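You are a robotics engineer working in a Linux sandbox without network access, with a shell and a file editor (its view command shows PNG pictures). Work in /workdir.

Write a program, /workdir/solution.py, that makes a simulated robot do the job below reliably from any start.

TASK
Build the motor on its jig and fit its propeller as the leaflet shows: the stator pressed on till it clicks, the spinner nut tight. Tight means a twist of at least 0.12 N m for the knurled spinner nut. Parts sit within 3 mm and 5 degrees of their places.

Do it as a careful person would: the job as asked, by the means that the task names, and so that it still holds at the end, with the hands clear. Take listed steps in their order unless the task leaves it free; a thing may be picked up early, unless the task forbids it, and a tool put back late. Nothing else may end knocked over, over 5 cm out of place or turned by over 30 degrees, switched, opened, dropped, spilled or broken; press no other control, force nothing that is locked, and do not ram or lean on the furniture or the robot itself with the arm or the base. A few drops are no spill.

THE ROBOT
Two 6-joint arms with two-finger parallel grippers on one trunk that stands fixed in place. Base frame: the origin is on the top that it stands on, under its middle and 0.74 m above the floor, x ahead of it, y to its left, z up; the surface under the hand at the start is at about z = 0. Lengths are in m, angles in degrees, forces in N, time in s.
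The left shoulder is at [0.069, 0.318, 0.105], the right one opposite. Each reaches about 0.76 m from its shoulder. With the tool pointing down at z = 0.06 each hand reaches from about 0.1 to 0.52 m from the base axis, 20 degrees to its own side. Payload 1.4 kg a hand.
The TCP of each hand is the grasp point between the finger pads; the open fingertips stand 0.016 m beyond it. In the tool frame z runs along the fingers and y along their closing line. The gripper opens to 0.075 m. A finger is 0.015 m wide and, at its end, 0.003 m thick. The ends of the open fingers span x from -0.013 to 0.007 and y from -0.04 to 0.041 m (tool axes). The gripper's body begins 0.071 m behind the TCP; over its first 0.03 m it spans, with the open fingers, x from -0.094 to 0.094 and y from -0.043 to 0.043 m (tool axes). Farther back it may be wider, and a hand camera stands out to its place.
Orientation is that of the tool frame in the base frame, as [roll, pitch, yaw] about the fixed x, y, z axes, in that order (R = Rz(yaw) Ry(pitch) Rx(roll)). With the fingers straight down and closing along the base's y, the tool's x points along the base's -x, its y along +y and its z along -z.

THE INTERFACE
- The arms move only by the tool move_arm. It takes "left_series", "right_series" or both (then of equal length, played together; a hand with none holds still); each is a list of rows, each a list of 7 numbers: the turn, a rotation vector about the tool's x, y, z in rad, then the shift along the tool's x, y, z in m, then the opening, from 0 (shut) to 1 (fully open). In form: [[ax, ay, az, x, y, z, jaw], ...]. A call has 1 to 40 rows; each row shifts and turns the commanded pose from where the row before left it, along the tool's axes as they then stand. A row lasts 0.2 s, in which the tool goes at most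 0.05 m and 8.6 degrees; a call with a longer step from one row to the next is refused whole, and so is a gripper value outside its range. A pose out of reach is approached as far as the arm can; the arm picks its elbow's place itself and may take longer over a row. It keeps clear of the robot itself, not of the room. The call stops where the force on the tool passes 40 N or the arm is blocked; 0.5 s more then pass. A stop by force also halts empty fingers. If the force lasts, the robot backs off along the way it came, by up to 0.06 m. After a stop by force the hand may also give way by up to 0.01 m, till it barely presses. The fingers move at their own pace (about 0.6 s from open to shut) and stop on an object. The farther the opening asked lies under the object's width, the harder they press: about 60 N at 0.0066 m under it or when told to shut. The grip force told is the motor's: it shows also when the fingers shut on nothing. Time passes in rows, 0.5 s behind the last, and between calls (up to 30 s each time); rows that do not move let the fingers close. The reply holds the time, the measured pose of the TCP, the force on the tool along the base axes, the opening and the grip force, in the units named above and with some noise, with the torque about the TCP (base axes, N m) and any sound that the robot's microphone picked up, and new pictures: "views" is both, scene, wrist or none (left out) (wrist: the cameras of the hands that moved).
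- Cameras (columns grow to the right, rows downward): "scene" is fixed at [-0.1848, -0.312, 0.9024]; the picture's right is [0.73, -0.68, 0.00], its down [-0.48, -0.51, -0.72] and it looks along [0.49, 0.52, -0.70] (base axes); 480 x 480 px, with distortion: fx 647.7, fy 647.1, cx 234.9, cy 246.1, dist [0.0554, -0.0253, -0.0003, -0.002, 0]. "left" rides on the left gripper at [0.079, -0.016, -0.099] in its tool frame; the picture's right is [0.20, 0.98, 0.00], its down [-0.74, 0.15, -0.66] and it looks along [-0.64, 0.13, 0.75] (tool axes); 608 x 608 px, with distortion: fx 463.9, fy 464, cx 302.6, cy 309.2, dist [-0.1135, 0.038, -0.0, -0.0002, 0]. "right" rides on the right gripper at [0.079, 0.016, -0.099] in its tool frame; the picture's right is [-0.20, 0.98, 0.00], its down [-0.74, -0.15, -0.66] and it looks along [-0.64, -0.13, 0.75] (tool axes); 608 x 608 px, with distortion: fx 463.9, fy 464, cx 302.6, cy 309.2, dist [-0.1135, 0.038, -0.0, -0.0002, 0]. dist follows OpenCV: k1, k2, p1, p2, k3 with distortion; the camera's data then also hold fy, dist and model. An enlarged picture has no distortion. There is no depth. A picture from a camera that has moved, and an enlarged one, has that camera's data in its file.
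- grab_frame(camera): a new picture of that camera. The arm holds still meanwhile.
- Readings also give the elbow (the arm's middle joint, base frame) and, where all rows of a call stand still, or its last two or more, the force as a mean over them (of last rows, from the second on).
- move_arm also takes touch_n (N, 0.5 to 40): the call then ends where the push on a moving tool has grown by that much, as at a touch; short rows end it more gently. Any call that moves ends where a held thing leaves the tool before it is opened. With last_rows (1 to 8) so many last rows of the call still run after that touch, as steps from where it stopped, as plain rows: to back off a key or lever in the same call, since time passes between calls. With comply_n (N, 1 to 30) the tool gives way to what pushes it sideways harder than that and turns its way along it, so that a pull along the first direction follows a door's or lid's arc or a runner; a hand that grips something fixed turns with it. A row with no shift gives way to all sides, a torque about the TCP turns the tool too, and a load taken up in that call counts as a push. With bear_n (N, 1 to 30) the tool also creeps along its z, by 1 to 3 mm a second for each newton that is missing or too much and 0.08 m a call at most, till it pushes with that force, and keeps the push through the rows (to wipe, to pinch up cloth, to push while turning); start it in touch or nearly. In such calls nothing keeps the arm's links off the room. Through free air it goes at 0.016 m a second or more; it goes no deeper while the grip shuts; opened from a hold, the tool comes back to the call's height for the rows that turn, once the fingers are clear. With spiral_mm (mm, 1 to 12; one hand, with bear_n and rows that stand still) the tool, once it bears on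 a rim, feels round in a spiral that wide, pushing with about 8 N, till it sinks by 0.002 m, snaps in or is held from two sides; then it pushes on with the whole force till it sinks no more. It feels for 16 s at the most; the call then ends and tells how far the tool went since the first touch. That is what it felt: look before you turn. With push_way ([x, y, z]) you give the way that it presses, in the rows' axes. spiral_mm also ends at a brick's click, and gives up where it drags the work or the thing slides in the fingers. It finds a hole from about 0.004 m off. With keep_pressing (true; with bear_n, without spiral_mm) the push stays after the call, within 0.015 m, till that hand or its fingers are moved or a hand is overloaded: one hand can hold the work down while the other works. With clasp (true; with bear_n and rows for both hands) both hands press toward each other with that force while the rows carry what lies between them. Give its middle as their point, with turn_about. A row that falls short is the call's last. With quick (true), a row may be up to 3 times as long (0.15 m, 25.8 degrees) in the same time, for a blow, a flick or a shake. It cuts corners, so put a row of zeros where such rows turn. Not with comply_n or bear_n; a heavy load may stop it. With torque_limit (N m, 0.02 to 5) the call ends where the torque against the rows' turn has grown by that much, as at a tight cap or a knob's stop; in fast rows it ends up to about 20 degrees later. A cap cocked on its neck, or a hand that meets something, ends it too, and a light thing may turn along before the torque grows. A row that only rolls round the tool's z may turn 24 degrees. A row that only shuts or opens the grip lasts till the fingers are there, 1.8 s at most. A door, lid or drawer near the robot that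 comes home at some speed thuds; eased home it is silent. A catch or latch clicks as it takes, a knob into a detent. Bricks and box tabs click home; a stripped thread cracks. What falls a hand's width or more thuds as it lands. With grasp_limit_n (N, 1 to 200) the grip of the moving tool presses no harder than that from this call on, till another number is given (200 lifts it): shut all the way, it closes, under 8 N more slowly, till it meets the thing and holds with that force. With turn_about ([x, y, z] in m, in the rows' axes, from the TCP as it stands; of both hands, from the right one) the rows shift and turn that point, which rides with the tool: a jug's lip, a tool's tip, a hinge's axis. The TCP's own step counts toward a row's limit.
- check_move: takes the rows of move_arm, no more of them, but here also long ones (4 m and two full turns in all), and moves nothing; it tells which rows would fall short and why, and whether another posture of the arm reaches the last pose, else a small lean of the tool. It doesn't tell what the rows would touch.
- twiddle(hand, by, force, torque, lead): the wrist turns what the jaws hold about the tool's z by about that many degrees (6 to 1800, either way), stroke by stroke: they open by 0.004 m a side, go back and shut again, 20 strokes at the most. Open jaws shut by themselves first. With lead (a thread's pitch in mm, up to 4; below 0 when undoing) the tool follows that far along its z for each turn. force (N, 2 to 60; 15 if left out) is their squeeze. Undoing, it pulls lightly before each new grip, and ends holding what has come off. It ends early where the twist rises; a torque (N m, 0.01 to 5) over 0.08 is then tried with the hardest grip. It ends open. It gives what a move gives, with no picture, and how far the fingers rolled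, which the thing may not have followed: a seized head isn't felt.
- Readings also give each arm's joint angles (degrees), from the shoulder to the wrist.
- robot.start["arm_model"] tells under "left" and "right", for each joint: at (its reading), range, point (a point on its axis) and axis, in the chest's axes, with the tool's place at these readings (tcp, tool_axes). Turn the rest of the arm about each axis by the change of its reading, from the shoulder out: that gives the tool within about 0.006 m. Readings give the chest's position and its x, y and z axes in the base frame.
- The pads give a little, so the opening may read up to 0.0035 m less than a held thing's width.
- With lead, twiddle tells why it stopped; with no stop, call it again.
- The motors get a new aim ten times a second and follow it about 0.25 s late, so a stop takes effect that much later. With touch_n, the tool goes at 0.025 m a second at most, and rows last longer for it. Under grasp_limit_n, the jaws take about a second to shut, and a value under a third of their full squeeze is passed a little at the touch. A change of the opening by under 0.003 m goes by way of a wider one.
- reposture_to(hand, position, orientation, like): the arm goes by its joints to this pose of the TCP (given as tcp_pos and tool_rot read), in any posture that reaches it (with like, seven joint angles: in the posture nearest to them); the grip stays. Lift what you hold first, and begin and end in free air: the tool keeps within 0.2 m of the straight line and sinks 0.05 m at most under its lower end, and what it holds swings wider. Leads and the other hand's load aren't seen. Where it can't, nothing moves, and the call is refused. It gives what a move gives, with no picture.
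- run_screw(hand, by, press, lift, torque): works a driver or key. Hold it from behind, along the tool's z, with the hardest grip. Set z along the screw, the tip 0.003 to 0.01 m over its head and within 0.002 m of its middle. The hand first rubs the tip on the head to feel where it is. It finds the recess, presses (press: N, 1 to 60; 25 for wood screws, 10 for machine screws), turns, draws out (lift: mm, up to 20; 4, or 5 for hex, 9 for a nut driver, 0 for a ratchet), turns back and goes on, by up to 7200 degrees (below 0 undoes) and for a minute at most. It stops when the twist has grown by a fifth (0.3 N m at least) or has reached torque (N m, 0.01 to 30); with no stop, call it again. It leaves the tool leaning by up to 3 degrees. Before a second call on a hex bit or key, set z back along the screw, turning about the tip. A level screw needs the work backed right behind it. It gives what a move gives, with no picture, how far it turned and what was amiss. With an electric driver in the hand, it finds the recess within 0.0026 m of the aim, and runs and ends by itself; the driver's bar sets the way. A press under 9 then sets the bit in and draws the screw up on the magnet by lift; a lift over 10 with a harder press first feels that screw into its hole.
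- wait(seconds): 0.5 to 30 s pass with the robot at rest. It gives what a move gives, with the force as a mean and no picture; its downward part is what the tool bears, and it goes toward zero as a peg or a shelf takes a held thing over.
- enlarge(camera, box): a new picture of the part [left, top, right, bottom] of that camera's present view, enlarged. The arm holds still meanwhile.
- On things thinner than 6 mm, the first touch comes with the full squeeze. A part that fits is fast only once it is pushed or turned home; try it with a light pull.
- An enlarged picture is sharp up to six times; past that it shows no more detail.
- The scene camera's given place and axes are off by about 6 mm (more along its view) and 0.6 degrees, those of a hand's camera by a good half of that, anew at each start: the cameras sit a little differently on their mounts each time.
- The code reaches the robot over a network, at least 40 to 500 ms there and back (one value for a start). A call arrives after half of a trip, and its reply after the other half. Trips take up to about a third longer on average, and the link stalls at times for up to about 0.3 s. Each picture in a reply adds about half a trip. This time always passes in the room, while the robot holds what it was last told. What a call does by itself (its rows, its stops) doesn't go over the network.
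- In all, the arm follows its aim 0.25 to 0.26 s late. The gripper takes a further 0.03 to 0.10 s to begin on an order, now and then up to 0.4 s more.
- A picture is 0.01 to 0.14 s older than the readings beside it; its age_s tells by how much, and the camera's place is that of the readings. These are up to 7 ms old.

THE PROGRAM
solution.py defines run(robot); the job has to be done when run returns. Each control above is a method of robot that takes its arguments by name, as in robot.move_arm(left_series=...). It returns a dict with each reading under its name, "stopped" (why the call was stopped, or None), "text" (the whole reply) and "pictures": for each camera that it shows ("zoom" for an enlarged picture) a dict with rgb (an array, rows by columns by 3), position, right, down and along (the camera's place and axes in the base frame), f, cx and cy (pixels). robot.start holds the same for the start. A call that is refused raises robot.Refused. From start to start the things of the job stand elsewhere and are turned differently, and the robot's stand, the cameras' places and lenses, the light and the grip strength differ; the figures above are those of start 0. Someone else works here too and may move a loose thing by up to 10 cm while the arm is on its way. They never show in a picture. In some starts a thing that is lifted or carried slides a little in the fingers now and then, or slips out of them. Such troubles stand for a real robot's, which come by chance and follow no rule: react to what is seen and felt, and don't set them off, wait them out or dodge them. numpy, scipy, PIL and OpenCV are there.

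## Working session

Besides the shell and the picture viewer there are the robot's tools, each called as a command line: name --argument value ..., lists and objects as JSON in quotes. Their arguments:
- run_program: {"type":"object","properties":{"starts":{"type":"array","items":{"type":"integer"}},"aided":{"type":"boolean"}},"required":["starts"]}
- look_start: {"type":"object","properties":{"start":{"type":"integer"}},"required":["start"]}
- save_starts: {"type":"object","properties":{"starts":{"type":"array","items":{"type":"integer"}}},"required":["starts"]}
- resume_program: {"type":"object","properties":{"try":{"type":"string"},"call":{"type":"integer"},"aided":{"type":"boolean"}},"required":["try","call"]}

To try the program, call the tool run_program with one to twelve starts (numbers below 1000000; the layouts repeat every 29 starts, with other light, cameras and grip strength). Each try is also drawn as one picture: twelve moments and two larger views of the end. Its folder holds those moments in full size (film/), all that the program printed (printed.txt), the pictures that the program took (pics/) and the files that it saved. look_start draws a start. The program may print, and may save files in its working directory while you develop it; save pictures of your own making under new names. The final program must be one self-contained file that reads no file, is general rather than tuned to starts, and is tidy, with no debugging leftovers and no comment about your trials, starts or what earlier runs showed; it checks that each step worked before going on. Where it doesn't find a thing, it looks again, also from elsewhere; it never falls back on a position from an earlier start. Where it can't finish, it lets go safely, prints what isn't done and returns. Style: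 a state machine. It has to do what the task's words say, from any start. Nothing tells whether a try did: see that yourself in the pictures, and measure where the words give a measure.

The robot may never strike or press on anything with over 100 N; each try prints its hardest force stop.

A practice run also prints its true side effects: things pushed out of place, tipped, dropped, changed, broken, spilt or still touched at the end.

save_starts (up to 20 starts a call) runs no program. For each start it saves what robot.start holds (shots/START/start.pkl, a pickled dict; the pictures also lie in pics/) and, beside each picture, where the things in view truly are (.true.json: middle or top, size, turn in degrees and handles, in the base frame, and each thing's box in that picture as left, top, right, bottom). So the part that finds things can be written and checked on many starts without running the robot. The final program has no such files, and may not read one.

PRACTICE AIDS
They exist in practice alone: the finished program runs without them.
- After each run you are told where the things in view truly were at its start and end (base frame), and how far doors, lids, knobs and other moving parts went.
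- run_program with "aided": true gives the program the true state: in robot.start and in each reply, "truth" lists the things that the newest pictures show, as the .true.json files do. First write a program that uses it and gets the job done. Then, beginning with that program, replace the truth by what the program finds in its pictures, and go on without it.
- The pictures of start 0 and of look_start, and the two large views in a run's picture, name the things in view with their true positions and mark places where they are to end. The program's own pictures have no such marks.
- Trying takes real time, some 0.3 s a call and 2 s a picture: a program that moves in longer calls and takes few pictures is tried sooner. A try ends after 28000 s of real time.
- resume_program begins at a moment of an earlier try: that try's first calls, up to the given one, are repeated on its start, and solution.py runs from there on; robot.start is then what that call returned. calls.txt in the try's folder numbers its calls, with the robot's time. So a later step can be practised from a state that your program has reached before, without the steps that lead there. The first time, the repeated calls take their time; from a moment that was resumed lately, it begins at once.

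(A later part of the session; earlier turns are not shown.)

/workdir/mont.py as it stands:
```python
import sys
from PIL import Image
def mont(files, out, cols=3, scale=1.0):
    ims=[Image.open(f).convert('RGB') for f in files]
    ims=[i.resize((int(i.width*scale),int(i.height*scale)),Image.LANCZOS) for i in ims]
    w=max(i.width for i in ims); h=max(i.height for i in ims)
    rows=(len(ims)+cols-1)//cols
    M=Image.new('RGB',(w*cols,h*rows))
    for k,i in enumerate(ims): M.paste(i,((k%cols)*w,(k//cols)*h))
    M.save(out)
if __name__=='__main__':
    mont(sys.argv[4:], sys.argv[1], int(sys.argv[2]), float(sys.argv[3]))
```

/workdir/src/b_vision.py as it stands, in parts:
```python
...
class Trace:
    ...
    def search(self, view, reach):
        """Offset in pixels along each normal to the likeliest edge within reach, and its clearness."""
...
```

```bash
cd /workdir; for r in runs/023_start5 runs/023_start13 runs/023_start14 runs/024_start4 runs/024_start17; do echo $r; awk '/== INSPECT propeller/{f=1} /== FIND red/{f=0} f' $r/out.txt | grep -E "==|REL|closed|propeller|blades" | grep -v "^.*#.*jig" | awk '/== FIT/{g=1} /== CHECK/{g=0} !(g&&/#/)' | cut -c1-190; done
```

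```text
runs/023_start5
 645.1 == INSPECT propeller
 656.8    #156 propeller [ 397.6 -222.3    7.6] tilt [0.1 0.8] yaw 0.3 sup 0.95 moved [ 5.7  0.7 -7.2]
 656.8    blades [ 395.3 -222.    10.8] [-1.7  0.6] 1.3
 656.8 == GRASP propeller
 667.1    #157 propeller [ 392.1 -221.9    9.4] tilt [0.8 1.3] yaw 1.3 sup 0.84 moved [-5.5  0.4  1.8]
 670.1    #158 propeller [ 391.9 -222.7    7.4] tilt [0.7 1.2] yaw 1.3 sup 0.83 moved [-0.3 -0.8 -2. ]
 674.2    #159 propeller [ 392.2 -223.     7.7] tilt [0.6 1.1] yaw 1.3 sup 0.83 moved [ 0.3 -0.3  0.3]
 677.3    closed [-2. -1. 20.] w 20.6 54.7
 679.0    #160 propeller [ 388.  -222.4   23.3] tilt [0.6 2.1] yaw 1.2 sup 0.84 moved [-0.5  1.4  2.2]
 679.0 == RELAY propeller
 689.4    #161 propeller [180.   40.9  76. ] tilt [0.7 0.3] yaw 141.0 sup 0.92 moved [-0.7 -0.5  1. ]
 701.3 == INSPECT propeller
 706.4    #163 propeller [201.6  39.5  -1.7] tilt [0.4 0.2] yaw 157.6 sup 0.82 moved [  5.9  10.2 -18.2]
 706.4    blades [201.6  39.8  -1.8] [0.5 0.9] 156.7
 706.4 == GRASP propeller
 714.7    #164 propeller [200.8  39.3   1.4] tilt [ 0.1 -0.5] yaw 156.7 sup 0.85 moved [-0.8 -0.3  3.1]
 717.6    #165 propeller [201.6  41.6  -1.1] tilt [-0.  -0.5] yaw 156.7 sup 0.85 moved [ 0.8  2.3 -2.6]
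 722.0    #166 propeller [200.1  39.8   2.1] tilt [ 1. -1.] yaw 156.7 sup 0.86 moved [-1.5 -1.8  3.3]
 731.4    #167 propeller [201.6  41.5  -0.6] tilt [ 0.1 -0.5] yaw 156.7 sup 0.86 moved [ 1.6  1.7 -2.7]
 735.8    #168 propeller [201.8  41.5  -0.8] tilt [ 0.  -0.4] yaw 156.7 sup 0.86 moved [ 0.2 -0.  -0.2]
 738.8    closed [-1.4 -0.8 21.4] w 20.6 55.0
 740.5    #169 propeller [199.9  37.1  12.9] tilt [ 0.3 -0.3] yaw 156.7 sup 0.83 moved [-0.4 -2.1  2.4]
 740.5 == RELAY propeller
 746.9    #170 propeller [140.   61.1  76.5] tilt [0.4 0.6] yaw 167.5 sup 0.91 moved [-0.5 -0.7  1. ]
 758.9 == INSPECT propeller
 764.0    #172 propeller [142.1  62.3  -0.6] tilt [ 0.3 -0.2] yaw 168.0 sup 0.83 moved [  3.2   7.8 -12.7]
 764.0    blades [142.3  62.8  -1.2] [0.2 0.5] 169.2
 764.0 == GRASP propeller
 772.7    #173 propeller [140.1  61.6   3.1] tilt [ 0.4 -0.6] yaw 169.2 sup 0.85 moved [-2.  -0.7  3.8]
 775.5    #174 propeller [139.2  61.7   3.3] tilt [ 0.3 -0.7] yaw 169.2 sup 0.82 moved [-0.9  0.1  0.1]
 780.9    #175 propeller [139.7  64.5   0.5] tilt [ 0.1 -0.7] yaw 169.2 sup 0.85 moved [ 0.5  2.8 -2.7]
 784.3    #176 propeller [139.6  64.3   0.9] tilt [ 0.1 -0.8] yaw 169.2 sup 0.85 moved [-0.1 -0.3  0.4]
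 787.3    closed [-1.9  0.5 20.4] w 20.7 55.2
 789.0    #177 propeller [139.   58.   13.5] tilt [ 0.6 -0.2] yaw 169.3 sup 0.82 moved [ 0.  -1.9  2.5]
 789.0 == RELAY propeller
 795.7    #178 propeller [219.8  40.   77.3] tilt [0. 1.] yaw 154.6 sup 0.92 moved [-0.5 -0.8  0.8]
 809.2 == INSPECT propeller
 814.4    #180 propeller [220.4  36.7  -1.9] tilt [0.3 0.2] yaw 153.4 sup 0.83 moved [  6.2   9.6 -17.6]
 814.4    blades [220.7  37.   -2.3] [0.4 1.3] 154.7
 814.4 == GRASP propeller
 822.9    #181 propeller [219.6  36.4   1.1] tilt [ 0.1 -0.4] yaw 154.7 sup 0.85 moved [-0.8 -0.4  3. ]
 825.8    #182 propeller [218.6  36.    1.7] tilt [2.3 1.6] yaw 154.6 sup 0.82 moved [-1.  -0.4  0.6]
 827.7    #183 propeller [219.   36.4   1.5] tilt [2.4 1.5] yaw 154.6 sup 0.8 moved [ 0.5  0.5 -0.1]
 830.8    closed [-2.3 -1.5 21. ] w 20.6 55.0
 832.5    #184 propeller [216.7  32.9  12.6] tilt [1.2 0.7] yaw 154.6 sup 0.9 moved [ 0.2 -0.2  0.6]
 832.5 == RELAY propeller
 839.2    #185 propeller [161.4 124.7  89. ] tilt [-1.9 -8.4] yaw 146.8 sup 0.88 moved [-0.   0.1  0. ]
 844.4    #186 propeller [200.5 100.5  80.9] tilt [-2.3 -5.8] yaw 120.6 sup 0.9 moved [-0.4 -0.4  0.5]
 852.8    #187 propeller [221.6  62.2  79.6] tilt [-2.  -4.3] yaw -164.1 sup 0.91 moved [ 0.   0.1 -0.1]
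 863.9 == INSPECT propeller
 869.4    #189 propeller [223.5  61.1  -0.8] tilt [ 0.6 -0.4] yaw 15.0 sup 0.92 moved [ 1.3  2.5 -5. ]
 869.4    blades [222.6  59.    3.2] [-0.7 -0.9] 15.4
 869.4 == GRASP propeller
 878.8    #190 propeller [220.4  61.9   1.7] tilt [ 0.5 -0.8] yaw 15.4 sup 0.84 moved [-3.1  0.9  2.5]
 881.9    #191 propeller [218.4  62.1   3.1] tilt [ 1.1 -0.5] yaw 15.4 sup 0.82 moved [-1.9  0.2  1.3]
 885.1    #192 propeller [218.6  63.1   2.1] tilt [ 0.4 -0.6] yaw 15.4 sup 0.83 moved [ 0.2  0.9 -1. ]
 888.2    closed [-0.9 -0.8 21.5] w 20.7 55.0
 889.9    #193 propeller [216.7  60.5  14.9] tilt [0.8 0.5] yaw 15.4 sup 0.92 moved [ 0.4 -0.6  0.8]
 889.9 == RELAY propeller
 897.1    #194 propeller [160.8 125.1  93.7] tilt [ -2.8 -12. ] yaw -33.0 sup 0.89 moved [ 0.1  0.1 -0.1]
 902.3    #195 propeller [200.9 100.6  81.3] tilt [-2.5 -7.1] yaw -59.5 sup 0.89 moved [ 0.  0. -0.]
 915.0 !! TROUBLE RELAY the propeller cannot be taken so that it can be fitted
 915.0 == RECOVER propeller
 919.0 == FIND propeller
 919.0 == INSPECT propeller
 924.6    #197 propeller [222.  101.9  -1. ] tilt [-0.2 -0.5] yaw 177.9 sup 0.78 moved [-0.9  6.3 -9.5]
 924.6    blades [222.5  99.3   3.4] [-0.5 -0.5] 177.3
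 924.6 == GRASP propeller
 933.6    #198 propeller [220.4 102.8   2.2] tilt [ 0.1 -0.7] yaw 177.3 sup 0.85 moved [-1.6  0.9  3.3]
 936.5    #199 propeller [218.8 102.8   3.6] tilt [ 0.9 -0.7] yaw 177.3 sup 0.83 moved [-1.6 -0.   1.3]
 940.7    #200 propeller [219.  102.9   3.4] tilt [ 1.  -0.7] yaw 177.3 sup 0.83 moved [ 0.1  0.1 -0.2]
 943.7    closed [ 0.3 -0.5 19. ] w 20.8 55.0
 945.4    #201 propeller [217.5  99.5  16.9] tilt [ 0.7 -0.3] yaw 177.3 sup 0.88 moved [ 0.1 -0.3  0.1]
 945.4 == RELAY propeller
 952.6    #202 propeller [139.6  18.9  75.5] tilt [-0.3  0.3] yaw 166.0 sup 0.88 moved [ 0.  -0.1 -0. ]
 964.1 !! TROUBLE RELAY the propeller cannot be taken so that it can be fitted
 964.1 == RECOVER propeller
 968.6 == FIND propeller
 968.6 == INSPECT propeller
 975.3    #204 propeller [144.9  18.6  -1.3] tilt [ 0.3 -0.7] yaw 166.8 sup 0.9 moved [  8.4   5.3 -13.6]
 975.3    blades [142.5  16.9   3.5] [-1.7 -0.5] 168.1
 975.3 == GRASP propeller
 984.6    #205 propeller [140.7  18.8   1.8] tilt [ 0.3 -0.6] yaw 168.1 sup 0.83 moved [-4.1  0.2  3.1]
 987.4    #206 propeller [139.   19.    2.8] tilt [2.1 1.6] yaw 168.0 sup 0.82 moved [-1.8  0.2  1. ]
 990.5    #207 propeller [140.3  22.   -0.2] tilt [ 0.2 -0.5] yaw 168.1 sup 0.86 moved [ 1.3  2.9 -3. ]
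 998.1    #208 propeller [141.2  21.6  -0.2] tilt [ 0.1 -0.6] yaw 168.1 sup 0.86 moved [ 0.9 -0.3 -0.1]
1001.1    closed [-1.6 -1.8 20.3] w 20.8 54.9
1002.8    #209 propeller [139.   13.9  12.5] tilt [0.5 0.7] yaw 168.1 sup 0.87 moved [-0.1 -2.4  3. ]
1002.8 == RELAY propeller
1009.6    #210 propeller [220.4  40.5  77.9] tilt [-1.5 -2.6] yaw 154.9 sup 0.92 moved [-0.4 -0.6  0.7]
1021.8 !! TROUBLE RELAY the propeller cannot be taken so that it can be fitted
1021.8 == RECOVER propeller
1026.2 == FIND propeller
1026.2 == INSPECT propeller
1031.1    #212 propeller [223.9  37.8  -1.8] tilt [0.3 0.1] yaw 154.3 sup 0.84 moved [  4.7   6.8 -12.8]
1031.1    blades [224.2  38.1  -2.3] [0.4 0.9] 155.5
1031.1 == GRASP propeller
1039.3    #213 propeller [220.8  38.8   1.4] tilt [ 0.  -0.6] yaw 155.5 sup 0.84 moved [-3.1  1.   3.1]
1042.2    #214 propeller [218.5  39.    1.8] tilt [2.3 1.5] yaw 155.5 sup 0.8 moved [-2.3  0.2  0.4]
1044.1    #215 propeller [220.5  41.3  -1.2] tilt [ 0.  -0.4] yaw 155.5 sup 0.86 moved [ 2.   2.2 -3. ]
1052.2    #216 propeller [222.6  40.5  -1. ] tilt [-0.  -0.4] yaw 155.5 sup 0.85 moved [ 2.1 -0.8  0.2]
1055.3    closed [-1.3 -3.3 19.9] w 20.5 55.3
1057.0    #217 propeller [219.7  39.6  10.3] tilt [0.8 0.6] yaw 155.5 sup 0.84 moved [ 0.7 -0.4  0. ]
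1057.0 == RELAY propeller
1063.5    #218 propeller [159.4  80.   81.9] tilt [-1.4 -4.5] yaw 145.6 sup 0.9 moved [-1.9 -1.7  2.8]
1075.2 !! TROUBLE RELAY the propeller cannot be taken so that it can be fitted
1075.2 == RECOVER propeller
1079.3 == FIND propeller
1079.3 == INSPECT propeller
1095.6    #220 propeller [159.2  77.5  -1.7] tilt [ 0.4 -0.2] yaw 143.6 sup 0.87 moved [ 9.5 -5.4 -9.1]
1095.6    blades [162.6  75.1  -5. ] [-0.8  0.7] 145.4
1095.6 == GRASP propeller
1107.4    #221 propeller [155.1  73.6  -1.7] tilt [0.2 0.1] yaw 145.4 sup 0.79 moved [-4.1 -4.   0.1]
1110.3    #222 propeller [153.4  71.2  -3.8] tilt [0.3 0.5] yaw 145.4 sup 0.84 moved [-1.8 -2.3 -2.1]
1113.5    #223 propeller [153.   71.2  -3.6] tilt [0.3 0.5] yaw 145.4 sup 0.85 moved [-0.4 -0.   0.2]
1117.1    closed [ 0.9 -0.2 20.4] w 20.6 54.8
1118.8    #224 propeller [154.   78.   12.3] tilt [ 1.  -0.2] yaw 145.4 sup 0.89 moved [1.6 1.9 3. ]
1118.8 == FIT propeller
1126.3 REL propeller [ -1.9   0.3 106.4] [-0.2  0.7] yaw -43.2 hold [ 2.6  0.4 17.8] [-4.7 -0.2] lag [0.4 0.1 0.2] F [0.3, 1.4, -0.2]
1133.9 REL propeller [ 1.2 -3.9 96.9] [-0.2  0.4] yaw -42.6 hold [ 2.5  0.4 17.9] [-4.6 -0.3] lag [2.1 0.7 0.5] F [0.6, -0.2, 0.0]
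1140.4 REL propeller [-0.5 -1.9 79.1] [-2.6 -0.5] yaw -42.8 hold [ 2.2  0.6 18.6] [-6.5 -1.5] lag [ 3.1  0.  -3.5] F [1.4, -2.7, 0.7]
1145.4 REL propeller [-1.2 -3.  68.1] [-0.8 -0.4] yaw -42.8 hold [ 0.8  0.8 20.2] [-5.4 -0.3] lag [ 3.  -0.1  0.5] F [1.6, -1.6, 3.1]
1151.3 == CHECK propeller
1153.9    blades [335.4  50.1  72.3] [-0.7  0.3] 46.5
1153.9    #239 propeller [336.   49.8  71. ] tilt [-0.4 -1.8] yaw 46.5 sup 0.67 moved [ 0.6  0.9 -0.4]
1153.9    #240 propeller [334.3  49.9  75. ] tilt [-0.6  2.1] yaw 46.5 sup 0.62 moved [-1.1  0.9 -1.4]
1153.9    #241 propeller [334.9  49.4  81.7] tilt [ 0.1 -0.4] yaw 46.5 sup 0.31 moved [-0.5  0.5  0.2]
1153.9    #242 propeller [333.6  50.3  86.1] tilt [ 0.5 -0.3] yaw 46.5 sup 0.29 moved [-1.8  1.3 -0.3]
1153.9    #243 propeller [337.4  48.8  91.2] tilt [0.1 0.3] yaw 46.5 sup 0.22 moved [ 2.  -0.2 -0.3]
runs/023_start13
 536.7 == INSPECT propeller
 542.3    #156 propeller [ 188.8 -159.5   14.8] tilt [0.3 1.3] yaw 136.4 sup 0.89 moved [-0.7  1.7  2. ]
 542.3    blades [ 187.2 -155.4   20.2] [-0.9  2.8] 135.4
 542.3 == GRASP propeller
 552.1    #157 propeller [ 188.2 -151.4   14.3] tilt [-0.   0.1] yaw 135.4 sup 0.88 moved [-0.6  8.1 -0.5]
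 554.2    #158 propeller [ 189.  -151.5   15.3] tilt [-0.5 -0. ] yaw 135.4 sup 0.89 moved [ 0.7 -0.   1. ]
 556.6    #159 propeller [ 190.1 -150.    12.8] tilt [-0.2  0.4] yaw 135.4 sup 0.88 moved [ 1.1  1.4 -2.5]
 559.8    #160 propeller [ 190.  -149.8   12.9] tilt [-0.1  0.5] yaw 135.4 sup 0.88 moved [-0.1  0.2  0. ]
 563.0    closed [-1.   0.2 19.3] w 20.7 50.9
 564.4    #161 propeller [ 188.  -149.6   30.6] tilt [-0.  -0.2] yaw 135.5 sup 0.91 moved [-2.2 -1.8  2.8]
 564.4 == FIT propeller
 570.7 REL propeller [ -0.5   2.5 108.7] [-1.3  3.6] yaw 6.9 hold [ 4.3  0.  13.9] [ 3.9 -0.8] lag [-0.5  0.8  0.4] F [1.6, -1.4, -1.1]
 577.3 REL propeller [ 3.1 -1.1 95.6] [0.6 1. ] yaw 7.1 hold [ 4.8 -0.1 12.8] [5.2 0. ] lag [1.8 0.2 0.4] F [1.7, -1.1, 1.1]
 582.7 REL propeller [ 2.2 -0.1 93.6] [1.  3.6] yaw 7.1 hold [ 4.5 -0.2 13.1] [6.8 0.7] lag [2.1 2.2 9.3] F [2.4, -2.4, 6.7]
 587.8 REL propeller [ 1.7  0.6 93.8] [1.2 4. ] yaw 7.1 hold [ 4.5 -0.3 12.8] [7.4 1. ] lag [2.4 2.6 9.2] F [3.6, -2.5, 6.9]
 592.9 REL propeller [ 0.5  0.3 94.1] [1.2 4.3] yaw 7.0 hold [ 4.6 -0.3 12.6] [7.7 1.1] lag [2.  3.4 9.4] F [2.9, -1.9, 5.8]
 598.0 REL propeller [ 0.1  1.7 94.1] [1.4 4.9] yaw 7.0 hold [ 4.6 -0.4 12.3] [8.2 1.3] lag [1.6 4.  9.3] F [3.4, -1.8, 6.2]
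 603.4 REL propeller [ 0.1 -0.2 94.4] [1.7 5.2] yaw 7.0 hold [ 4.5 -0.4 12.4] [8.5 1.7] lag [1.8 3.9 9.9] F [5.0, -3.1, 7.4]
 608.5 REL propeller [ 0.5 -0.1 94. ] [0.  4.8] yaw 7.0 hold [ 4.3 -0.1 12.7] [ 8.4 -0. ] lag [2.1 4.5 9.6] F [3.5, -2.4, 8.0]
 613.6 REL propeller [-0.1  0.1 80.9] [-1.1  6.6] yaw 7.0 hold [ 3.3  0.1 12.2] [11.2 -0.9] lag [ 1.   4.8 -1.7] F [4.5, -4.2, 2.4]
 617.4 REL propeller [-0.3  0.5 75.9] [-0.6  7.1] yaw 7.0 hold [ 4.  -0.1 11.9] [11.  -0.4] lag [1.9 5.6 5.7] F [3.2, -1.9, 5.9]
 623.8 REL propeller [-0.2  0.4 75.5] [-0.6  6.5] yaw 7.0 hold [ 4.1  0.1 12.3] [10.1 -0.6] lag [ 1.7  5.6 10.5] F [4.4, -3.1, 9.4]
 630.2 REL propeller [-0.3 -0.9 74.4] [-0.2  9.1] yaw 7.0 hold [ 2.9 -0.2 13.3] [11.9  0.1] lag [ 1.1  5.3 13.1] F [3.4, -1.6, 9.5]
 636.4 REL propeller [-0.  -1.7 72.5] [-0.1  8.3] yaw 7.1 hold [ 1.9  0.1 15.2] [11.1  0.1] lag [ 1.4  5.6 16. ] F [0.7, -1.0, 9.2]
 641.3 == CHECK propeller
 643.4    blades [335.1  85.4  75.7] [1.1 2.1] 55.4
 643.4    #203 propeller [338.3  83.9  69. ] tilt [0.5 0.7] yaw 55.4 sup 0.74 moved [ 1.4 -1.  -3.1]
 643.4    #204 propeller [334.7  86.1  77.9] tilt [-0.3 -0. ] yaw 55.4 sup 0.62 moved [-2.2  1.2  0.8]
 643.4    #205 propeller [336.   85.8  82.4] tilt [0.2 0. ] yaw 55.4 sup 0.29 moved [-0.9  0.8  0.3]
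 643.4    #206 propeller [334.1  86.1  88.3] tilt [ 0.9 -1.2] yaw 55.4 sup 0.34 moved [-2.8  1.1  1.3]
 643.4    #207 propeller [337.1  87.1  90.9] tilt [ 0.  -0.3] yaw 55.4 sup 0.23 moved [ 0.2  2.1 -1.1]
runs/023_start14
1338.2 == INSPECT propeller
1344.0    #324 propeller [ 392.  -329.7    8.7] tilt [-0.   0.9] yaw 0.1 sup 0.83 moved [ 4.5 -0.5 -7.1]
1344.0    blades [ 388.2 -328.9   14.9] [-1.1  1.5] -0.3
1344.0 == GRASP propeller
1352.2    #325 propeller [ 388.7 -323.3    9.9] tilt [0.5 0.4] yaw -0.3 sup 0.87 moved [-3.3  6.5  1.2]
1354.2    #326 propeller [ 388.9 -324.    11. ] tilt [0.3 0. ] yaw -0.3 sup 0.83 moved [ 0.1 -0.7  1. ]
1360.3    #327 propeller [ 389.6 -322.     8.2] tilt [-0.   0.2] yaw -0.3 sup 0.88 moved [ 0.7  2.  -2.8]
1362.5    #328 propeller [ 389.4 -322.4    8.3] tilt [-0.   0.2] yaw -0.3 sup 0.87 moved [-0.2 -0.4  0.1]
1364.6    closed [-0.7 -1.1 19.1] w 21.1 58.3
1366.1    #329 propeller [ 385.2 -325.9   22.5] tilt [0.3 2.4] yaw -0.3 sup 0.83 moved [ 0.2 -2.8  3.3]
1366.1 == FIT propeller
1372.4 REL propeller [  1.1  -1.2 107.1] [ 0.4 -0.1] yaw 41.8 hold [ 1.9 -0.3 15.8] [-5.6 -0.1] lag [ 0.  -0.2  1.2] F [-0.4, -1.6, -1.0]
1378.5 REL propeller [-0.4  1.5 92.2] [-0.  -0.3] yaw 41.4 hold [ 0.8 -0.6 17.1] [-4.8 -0.2] lag [-1.   0.6 -1.3] F [1.0, 2.2, -0.3]
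1383.2 REL propeller [-1.1  0.7 89.8] [-1.6 -1.8] yaw 41.6 hold [ 1.4 -0.3 16. ] [-2.7 -0.3] lag [-0.9  0.9  2.8] F [2.6, 3.5, 5.5]
1388.6 REL propeller [-0.1 -1.1 89.6] [-2.1 -2. ] yaw 41.6 hold [ 1.3 -0.4 16.1] [-2.6 -0.1] lag [-1.  -0.4  5.1] F [1.3, 1.5, 4.8]
1393.5 REL propeller [ 0.9 -0.5 89.6] [-2.3 -2.2] yaw 41.7 hold [ 1.3 -0.4 16.1] [-2.6 -0.1] lag [ 0.  -0.6  5. ] F [3.7, 3.7, 7.4]
1398.5 REL propeller [ 0.7 -0.6 89.5] [-2.4 -2.1] yaw 41.6 hold [ 1.3 -0.4 16.1] [-2.6 -0.1] lag [ 0.2 -0.8  5.1] F [2.4, 2.2, 7.3]
1403.4 REL propeller [ 0.2 -1.  89.5] [-2.2 -2. ] yaw 41.5 hold [ 1.3 -0.4 16.1] [-2.6 -0. ] lag [ 0.  -1.6  5.1] F [2.9, 2.7, 6.3]
1408.4 REL propeller [ 0.6 -0.4 89.6] [-2.4 -2. ] yaw 41.5 hold [ 1.3 -0.4 16. ] [-2.6  0. ] lag [ 0.5 -1.7  4.7] F [2.5, 2.7, 6.5]
1413.5 REL propeller [-0.4 -0.4 89.5] [-2.5 -2.1] yaw 41.6 hold [ 1.3 -0.4 16.1] [-2.6  0.1] lag [ 0.2 -2.2  5.2] F [2.7, 2.7, 5.9]
1418.5 REL propeller [-0.2 -0.3 89.6] [-2.5 -2.1] yaw 41.6 hold [ 1.3 -0.4 16.1] [-2.6  0.1] lag [-0.2 -2.   5.1] F [2.6, 2.6, 5.7]
1423.5 REL propeller [ 0.8  0.4 88.6] [-3.  -2.3] yaw 41.6 hold [ 0.4 -0.6 17.1] [-1.8  0.2] lag [ 0.  -2.2  5.2] F [2.0, 2.1, 7.1]
1428.5 REL propeller [-0.6 -0.3 89.6] [-2.5 -2. ] yaw 41.6 hold [ 1.4 -0.4 16. ] [-2.6  0.2] lag [ 0.1 -2.2  4.1] F [2.9, 3.2, 7.1]
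1433.7 REL propeller [-0.7 -0.7 89.5] [-2.5 -2. ] yaw 41.7 hold [ 1.3 -0.4 16.1] [-2.5  0.1] lag [-0.3 -3.   4.9] F [3.5, 4.3, 7.2]
1438.7 REL propeller [ 1.   0.9 84.7] [-2.  -3.6] yaw 41.7 hold [ 1.2  0.  15.8] [-1.8 -1.4] lag [ 1.1 -2.5  0.5] F [-0.4, 0.5, 1.3]
1442.5 REL propeller [ 0.4  0.5 73.1] [-1.3 -3.2] yaw 41.7 hold [ 2.2  0.3 14.6] [-2.6 -1.4] lag [ 0.8 -2.5  3. ] F [3.2, 3.8, 6.5]
1446.6 == CHECK propeller
1448.7    blades [327.8 -54.2  75.5] [-1.2  1.6] -47.0
1448.7    #377 propeller [329.6 -52.1  70.3] tilt [ 1.5 -2.4] yaw -47.0 sup 0.68 moved [ 0.2  0.7 -0.8]
1448.7    #378 propeller [327.6 -54.7  76.2] tilt [1.3 0.2] yaw -47.0 sup 0.58 moved [-1.9 -1.9  0.1]
1448.7    #379 propeller [329.  -53.1  80. ] tilt [-0.4  0.4] yaw -47.0 sup 0.27 moved [-0.4 -0.2 -1.1]
1448.7    #380 propeller [327.6 -54.5  86.7] tilt [ 1.  -0.2] yaw -47.0 sup 0.3 moved [-1.8 -1.6  0.6]
1448.7    #381 propeller [329.1 -54.9  91.7] tilt [-0.2  0.1] yaw -47.0 sup 0.26 moved [-0.2 -2.1  0.6]
runs/024_start4
 509.0 == INSPECT propeller
 515.6    #150 propeller [ 387.6 -330.7   13.2] tilt [-1.2  1. ] yaw -0.8 sup 0.85 moved [ 2.7 -0.4 -3.8]
 515.6    blades [ 385.3 -330.4   16.6] [-2.7  1.5] -1.0
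 515.6 == GRASP propeller
 523.6    #151 propeller [ 382.4 -331.7   12.1] tilt [0.3 0.8] yaw -1.0 sup 0.82 moved [-5.2 -0.9 -1.1]
 525.5    #152 propeller [ 382.6 -331.6   12.9] tilt [ 0.1 -1.3] yaw -0.9 sup 0.8 moved [0.2 0.  0.8]
 531.2    #153 propeller [ 382.3 -333.    11.6] tilt [-0.3  0.1] yaw -0.9 sup 0.83 moved [-0.3 -1.4 -1.3]
 533.4    closed [-0.8 -0.2 19.8] w 20.6 50.1
 534.8    #154 propeller [ 378.4 -331.5   22.9] tilt [ 0.8 -0.6] yaw -0.9 sup 0.81 moved [-0.3  0.8  0.5]
 534.8 == FIT propeller
 542.0 REL propeller [  0.5  -1.3 107.3] [-0.9 -1.5] yaw 43.2 hold [ 0.7 -0.1 18. ] [-1.8 -0.1] lag [ 1.  -0.1  0.5] F [1.6, 2.2, 1.3]
 548.0 REL propeller [-1.7  1.8 95.6] [ 0.5 -0.4] yaw 42.8 hold [ 0.7 -0.  18. ] [-1.5 -0.4] lag [-0.7  3.2  0.6] F [0.5, 2.0, 1.5]
 553.1 REL propeller [-1.3  0.2 84.3] [ 1.6 -0.9] yaw 42.9 hold [ 1.4  0.4 16.8] [-1.7 -1.6] lag [-0.8  3.4 -0.4] F [1.6, 1.4, 1.7]
 556.8 REL propeller [-0.7  0.8 72.3] [ 1.7 -2. ] yaw 42.9 hold [ 0.2  0.5 17.7] [-1.3 -2.4] lag [-0.6  3.4  4.3] F [3.4, 3.4, 5.5]
 561.0 == CHECK propeller
 563.1    blades [329.9 -51.3  74.9] [-1.7  0.8] -46.6
 563.1    #169 propeller [331.7 -49.8  69.8] tilt [-0.4  0. ] yaw -46.6 sup 0.81 moved [ 0.5  0.7 -1.7]
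 563.1    #170 propeller [328.9 -51.8  77.4] tilt [-0.5 -0.6] yaw -46.6 sup 0.51 moved [-2.2 -1.3  0.9]
 563.1    #171 propeller [329.5 -51.6  82.5] tilt [-0.1 -0.4] yaw -46.6 sup 0.27 moved [-1.7 -1.1  0.9]
 563.1    #172 propeller [329.5 -51.2  85.8] tilt [0.5 1.1] yaw -46.6 sup 0.32 moved [-1.6 -0.7 -0.8]
 563.1    #173 propeller [330.3 -52.8  91.8] tilt [-0.1 -0.1] yaw -46.6 sup 0.23 moved [-0.8 -2.3  0.3]
runs/024_start17
 383.3 == INSPECT propeller
 393.2    #133 propeller [ 388.1 -221.3   10.1] tilt [-0.3  0.8] yaw 0.0 sup 0.88 moved [ 2.8  0.6 -4.2]
 393.2    blades [ 385.5 -222.    14.2] [-1.6  1.6] -0.1
 393.2 == GRASP propeller
 401.9    #134 propeller [ 386.8 -220.5   10.2] tilt [1.1 1.3] yaw -0.1 sup 0.84 moved [-1.3  0.8  0.1]
 404.0    #135 propeller [ 387.1 -218.2   11.5] tilt [-0.2  1.5] yaw -0.1 sup 0.83 moved [0.3 2.3 1.3]
 412.6    #136 propeller [ 386.9 -222.3    8.3] tilt [0.7 1.4] yaw -0.1 sup 0.86 moved [-0.2 -4.1 -3.2]
 417.0    #137 propeller [ 386.7 -222.     8. ] tilt [0.7 1.3] yaw -0.1 sup 0.86 moved [-0.2  0.2 -0.3]
 419.3    closed [-0.5  0.2 20.6] w 20.9 52.0
 420.8    #138 propeller [ 381.7 -220.9   20.7] tilt [1.8 1.9] yaw -0.1 sup 0.89 moved [-0.   2.   2.7]
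 420.8 == RELAY propeller
 432.4    #139 propeller [139.4  80.3  75.6] tilt [-0.   0.1] yaw -131.7 sup 0.91 moved [ 0.  -0.1  0.2]
 437.2    #140 propeller [220.2  39.5  71.7] tilt [0. 1.] yaw 174.9 sup 0.93 moved [ 0.1 -0.2  0. ]
 447.2 == INSPECT propeller
 458.5    #142 propeller [203.2  52.8   0. ] tilt [-0.2  0.5] yaw 18.9 sup 0.92 moved [ 3.5 -5.  -9.8]
 458.5    blades [202.2  54.3   3. ] [-0.9 -0.1] 18.1
 458.5 == GRASP propeller
 465.1    #143 propeller [202.5  52.    0.4] tilt [-0.   0.7] yaw 18.1 sup 0.89 moved [-0.7 -0.8  0.3]
 467.2    #144 propeller [201.9  51.6   0.6] tilt [0.  0.6] yaw 18.1 sup 0.88 moved [-0.6 -0.4  0.2]
 469.6    #145 propeller [201.9  51.7   0.5] tilt [0.1 0.7] yaw 18.1 sup 0.82 moved [ 0.   0.1 -0.1]
 471.8    closed [-0.5  0.1 20.4] w 20.8 52.6
 473.2    #146 propeller [199.8  55.2   9.9] tilt [ 0.5 -0. ] yaw 18.1 sup 0.9 moved [-0.1  0.2  0.5]
 473.2 == FIT propeller
 478.9 REL propeller [ -2.5   1.5 105.6] [0. 0.] yaw -42.8 hold [-0.5  0.  20.2] [-1.7  0.1] lag [-1.2 -0.  -1.1] F [-2.7, 2.0, -1.4]
 485.0 REL propeller [ 4.6 -1.8 91.6] [-0.6 -0.6] yaw -42.7 hold [-0.5  0.  20.2] [-1.6  0. ] lag [ 1.3  2.5 -2.5] F [2.4, -1.9, 3.0]
 489.7 REL propeller [ 1.9 -2.7 91.2] [-0.1  0.2] yaw -42.5 hold [-0.8  0.1 20.5] [-1.4 -0.1] lag [2.7 2.8 4.2] F [4.2, -2.6, 6.8]
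 494.9 REL propeller [ 0.3 -0.2 86.3] [-0.3  0. ] yaw -42.4 hold [-0.7  0.1 20.4] [-1.4 -0.1] lag [ 2.4  2.7 -0.5] F [2.1, -0.8, 0.6]
 498.9 REL propeller [-0.5 -1.2 70.4] [ 0.4 -0.2] yaw -42.5 hold [-2.3  0.3 22. ] [-1.1  0.5] lag [1.9 2.3 3.5] F [3.7, -3.0, 5.5]
 503.0 == CHECK propeller
 505.1    blades [329.3  49.4  70.3] [-1.4  0.3] 47.1
 505.1    #164 propeller [328.7  49.8  71. ] tilt [-0.2 -0.1] yaw 47.1 sup 0.81 moved [ 0.5  0.1 -1.1]
 505.1    #165 propeller [325.9  51.4  77.7] tilt [-1.2  1.5] yaw 47.1 sup 0.57 moved [-2.4  1.7  0.5]
 505.1    #166 propeller [328.5  49.7  81.3] tilt [-0.2  1.3] yaw 47.1 sup 0.33 moved [ 0.2 -0.  -0.9]
 505.1    #167 propeller [326.1  51.5  88. ] tilt [ 0.1 -0.1] yaw 47.1 sup 0.3 moved [-2.2  1.8  0.8]
 505.1    #168 propeller [329.9  49.7  92.3] tilt [-0.7  1.2] yaw 47.1 sup 0.24 moved [ 1.6 -0.1  0.2]
```

```bash
cd /workdir; ls runs/024_start17/pics | wc -l; ls runs/024_start17/pics | sed -n '280,300p'; python3 mont.py v/m.png 4 0.62 runs/024_start17/s13[4-9].jpg runs/024_start17/s14[4-7].jpg runs/023_start14/s33[2-4].jpg runs/023_start14/s335.jpg runs/023_start13/s165.jpg runs/024_start17/s164.jpg
```

```text
670
284_zoom.png
288_zoom.json
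288_zoom.png
289_zoom.json
289_zoom.png
292_zoom.json
292_zoom.png
293_zoom.json
293_zoom.png
296_zoom.json
296_zoom.png
297_zoom.json
297_zoom.png
301_zoom.json
301_zoom.png
302_zoom.json
302_zoom.png
308_zoom.json
308_zoom.png
309_zoom.json
309_zoom.png
```

View /workdir/v/m.png

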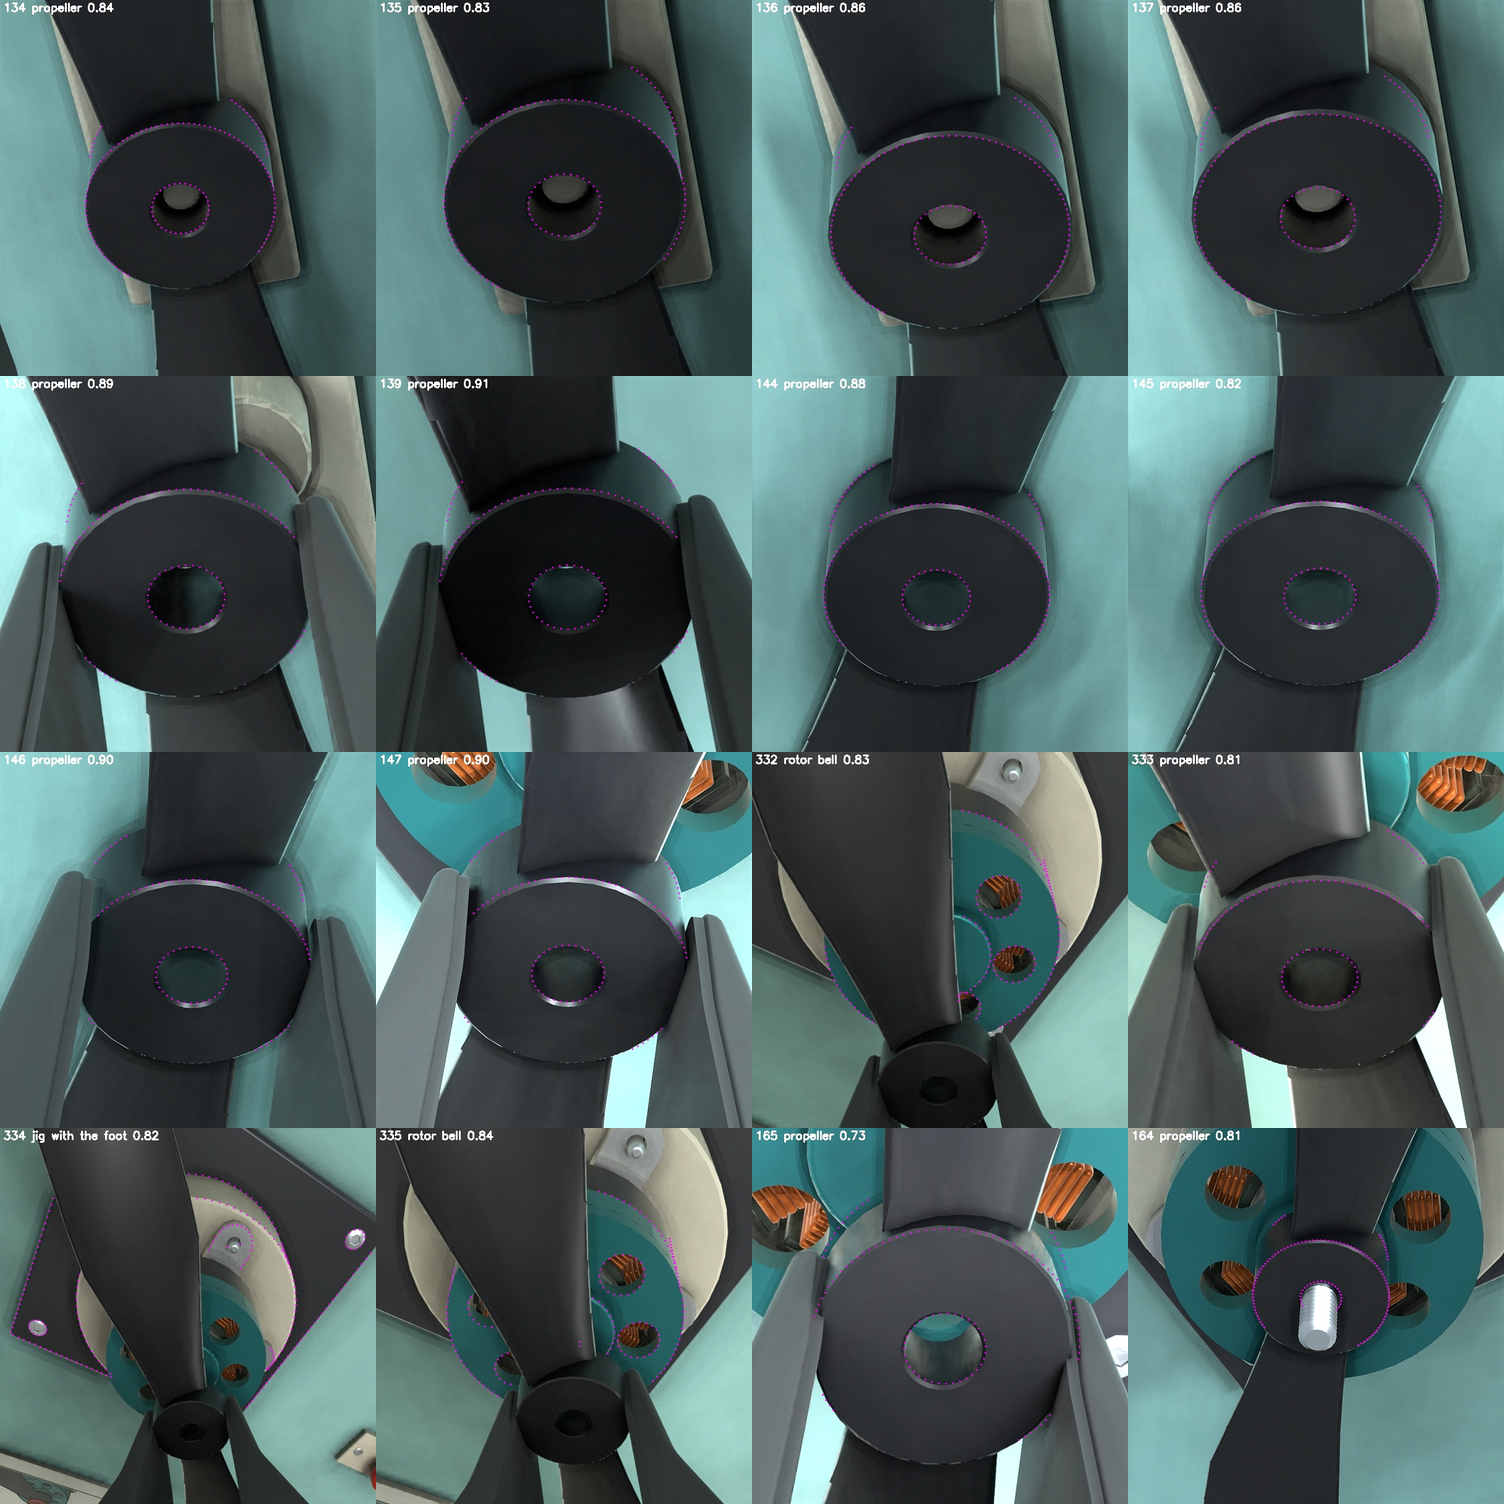

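```bash
cd /workdir; cat > t34.py <<'EOF'
exec(open('dv.py').read())
import re,os
# pair logged propeller sights with the saved zoom pictures through the overlay thumbnails
out=[]
for run in ['023_start5','023_start13','023_start14','023_start8','023_start4','024_start4','024_start17']:
    L=open(f'runs/{run}/out.txt').read().split('\n'); state=None; want=[]
    for l in L:
        m=re.search(r'== (\w+)',l)
        if m: state=m.group(1)
        m=re.search(r'#(\d+) propeller',l)
        if m: want.append((int(m.group(1)),state))
    files=sorted(glob.glob(f'runs/{run}/pics/*_zoom.png'))
    th=np.array([cv2.resize(np.clip(cv2.imread(f)*1.3,0,255).astype(np.uint8),(32,32),interpolation=cv2.INTER_AREA)[2:].ravel() for f in files]).astype(np.float32)
    seen=set()
    for n,st in want:
        t=cv2.resize(cv2.imread(f'runs/{run}/s{n:03d}.jpg'),(32,32),interpolation=cv2.INTER_AREA)[2:].ravel().astype(np.float32)
        d=np.abs(th-t).mean(1); k=d.argmin()
        if d[k]<4 and k not in seen: seen.add(k); out.append((run,n,st,files[k]))
    print(run,len(want),len(seen))
pickle.dump(out,open('v/hubs.pkl','wb'))
EOF
python3 t34.py; cat runs/024_start17/pics/284_zoom.json; head -c 1500 runs/024_start17/calls.txt; ls runs/024_start17/pics | sed -n '1,12p'
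```

```text
{"position": [0.2647, 0.0884, 0.1937], "right": [0.516, 0.8563, -0.0218], "down": [0.652, -0.3761, 0.6584], "along": [0.5556, -0.3539, -0.7524], "f": 737.0, "cx": 298.7, "cy": 504.3, "age_s": 0.035}1 0.1 s grab_frame
2 0.3 s grab_frame
3 2.9 s move_arm
4 3.7 s move_arm
5 5.8 s move_arm
6 6.7 s move_arm
7 8.0 s move_arm
8 9.0 s move_arm
9 9.9 s move_arm
10 10.1 s enlarge
11 10.3 s enlarge
12 12.4 s move_arm
13 13.3 s move_arm
14 14.1 s move_arm
15 14.3 s enlarge
16 14.5 s enlarge
17 18.2 s move_arm
18 19.0 s move_arm
19 19.2 s grab_frame
20 24.1 s move_arm
21 25.0 s move_arm
22 25.2 s grab_frame
23 28.8 s move_arm
24 29.6 s move_arm
25 34.4 s move_arm
26 35.2 s move_arm
27 35.4 s grab_frame
28 36.2 s enlarge
29 41.6 s move_arm
30 42.5 s move_arm
31 42.6 s grab_frame
32 43.5 s enlarge
33 47.3 s move_arm
34 48.1 s move_arm
35 51.2 s move_arm
36 52.0 s move_arm
37 52.2 s grab_frame
38 53.2 s enlarge
39 58.7 s move_arm
40 59.6 s move_arm
41 59.7 s grab_frame
42 60.7 s enlarge
43 64.0 s move_arm
44 64.8 s move_arm
45 65.0 s grab_frame
46 66.2 s enlarge
47 77.6 s move_arm
48 78.5 s move_arm
49 78.6 s grab_frame
50 83.7 s move_arm
51 84.5 s move_arm
52 87.9 s move_arm
53 88.8 s move_arm
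54 88.9 s grab_frame
55 94.6 s move_arm
56 95.4 s move_arm
57 98.4 s move_arm
58 99.3 s move_arm
59 99.5 s grab_frame
60 100.7 s enlarge
61 102.9 s move_arm
62 103.8 s move_arm
63 103.9 s enlarge
64 105.0 s move_arm
65 105.9 s move_arm
66 106.1 s enlarge
67 107.3 s move_arm
68 108.4 s move_arm
69 108.6 s enlarge
70 109.6 s move_arm
71 111.2 s move_arm
72 112.7 s move_arm
73 112.8 s enlarge
74 116.2 s move_arm
75 117.3 s move_arm
76 118.1 s move_arm
77 118.3 s enlarge
78 118.6 s enlarge
79 119.7 000_left.json
000_left.png
000_right.json
000_right.png
000_scene.json
000_scene.png
001_left.json
001_left.png
002_right.json
002_right.png
011_zoom.json
011_zoom.pngTraceback (most recent call last):
  File "/workdir/t34.py", line 17, in <module>
    d=np.abs(th-t).mean(1); k=d.argmin()
             ~~^~
ValueError: operands could not be broadcast together with shapes (0,) (2880,) 
```

```bash
cd /workdir; for r in runs/02[2-4]*; do echo $r $(ls $r/pics 2>/dev/null| wc -l) $(ls $r/*.pkl 2>/dev/null | wc -l); done; df -h /workdir | tail -1; sed -i "s/for run in \[.*\]:/for run in [r[5:] for r in sorted(glob.glob('runs\/02[2-4]*')) if glob.glob(r+'\/pics\/*_zoom.png')]:/" t34.py; python3 t34.py
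```

```text
runs/022_start0 0 37
runs/023_start1 0 14
runs/023_start13 0 23
runs/023_start14 0 29
runs/023_start4 0 26
runs/023_start5 0 22
runs/023_start8 0 18
runs/024_start1 146 16
runs/024_start15 168 7
runs/024_start17 670 23
runs/024_start4 618 20
/dev/vda        252G  5.1G   77G   7% /
024_start1 0 0
024_start15 0 0
024_start17 23 19
024_start4 14 10
```

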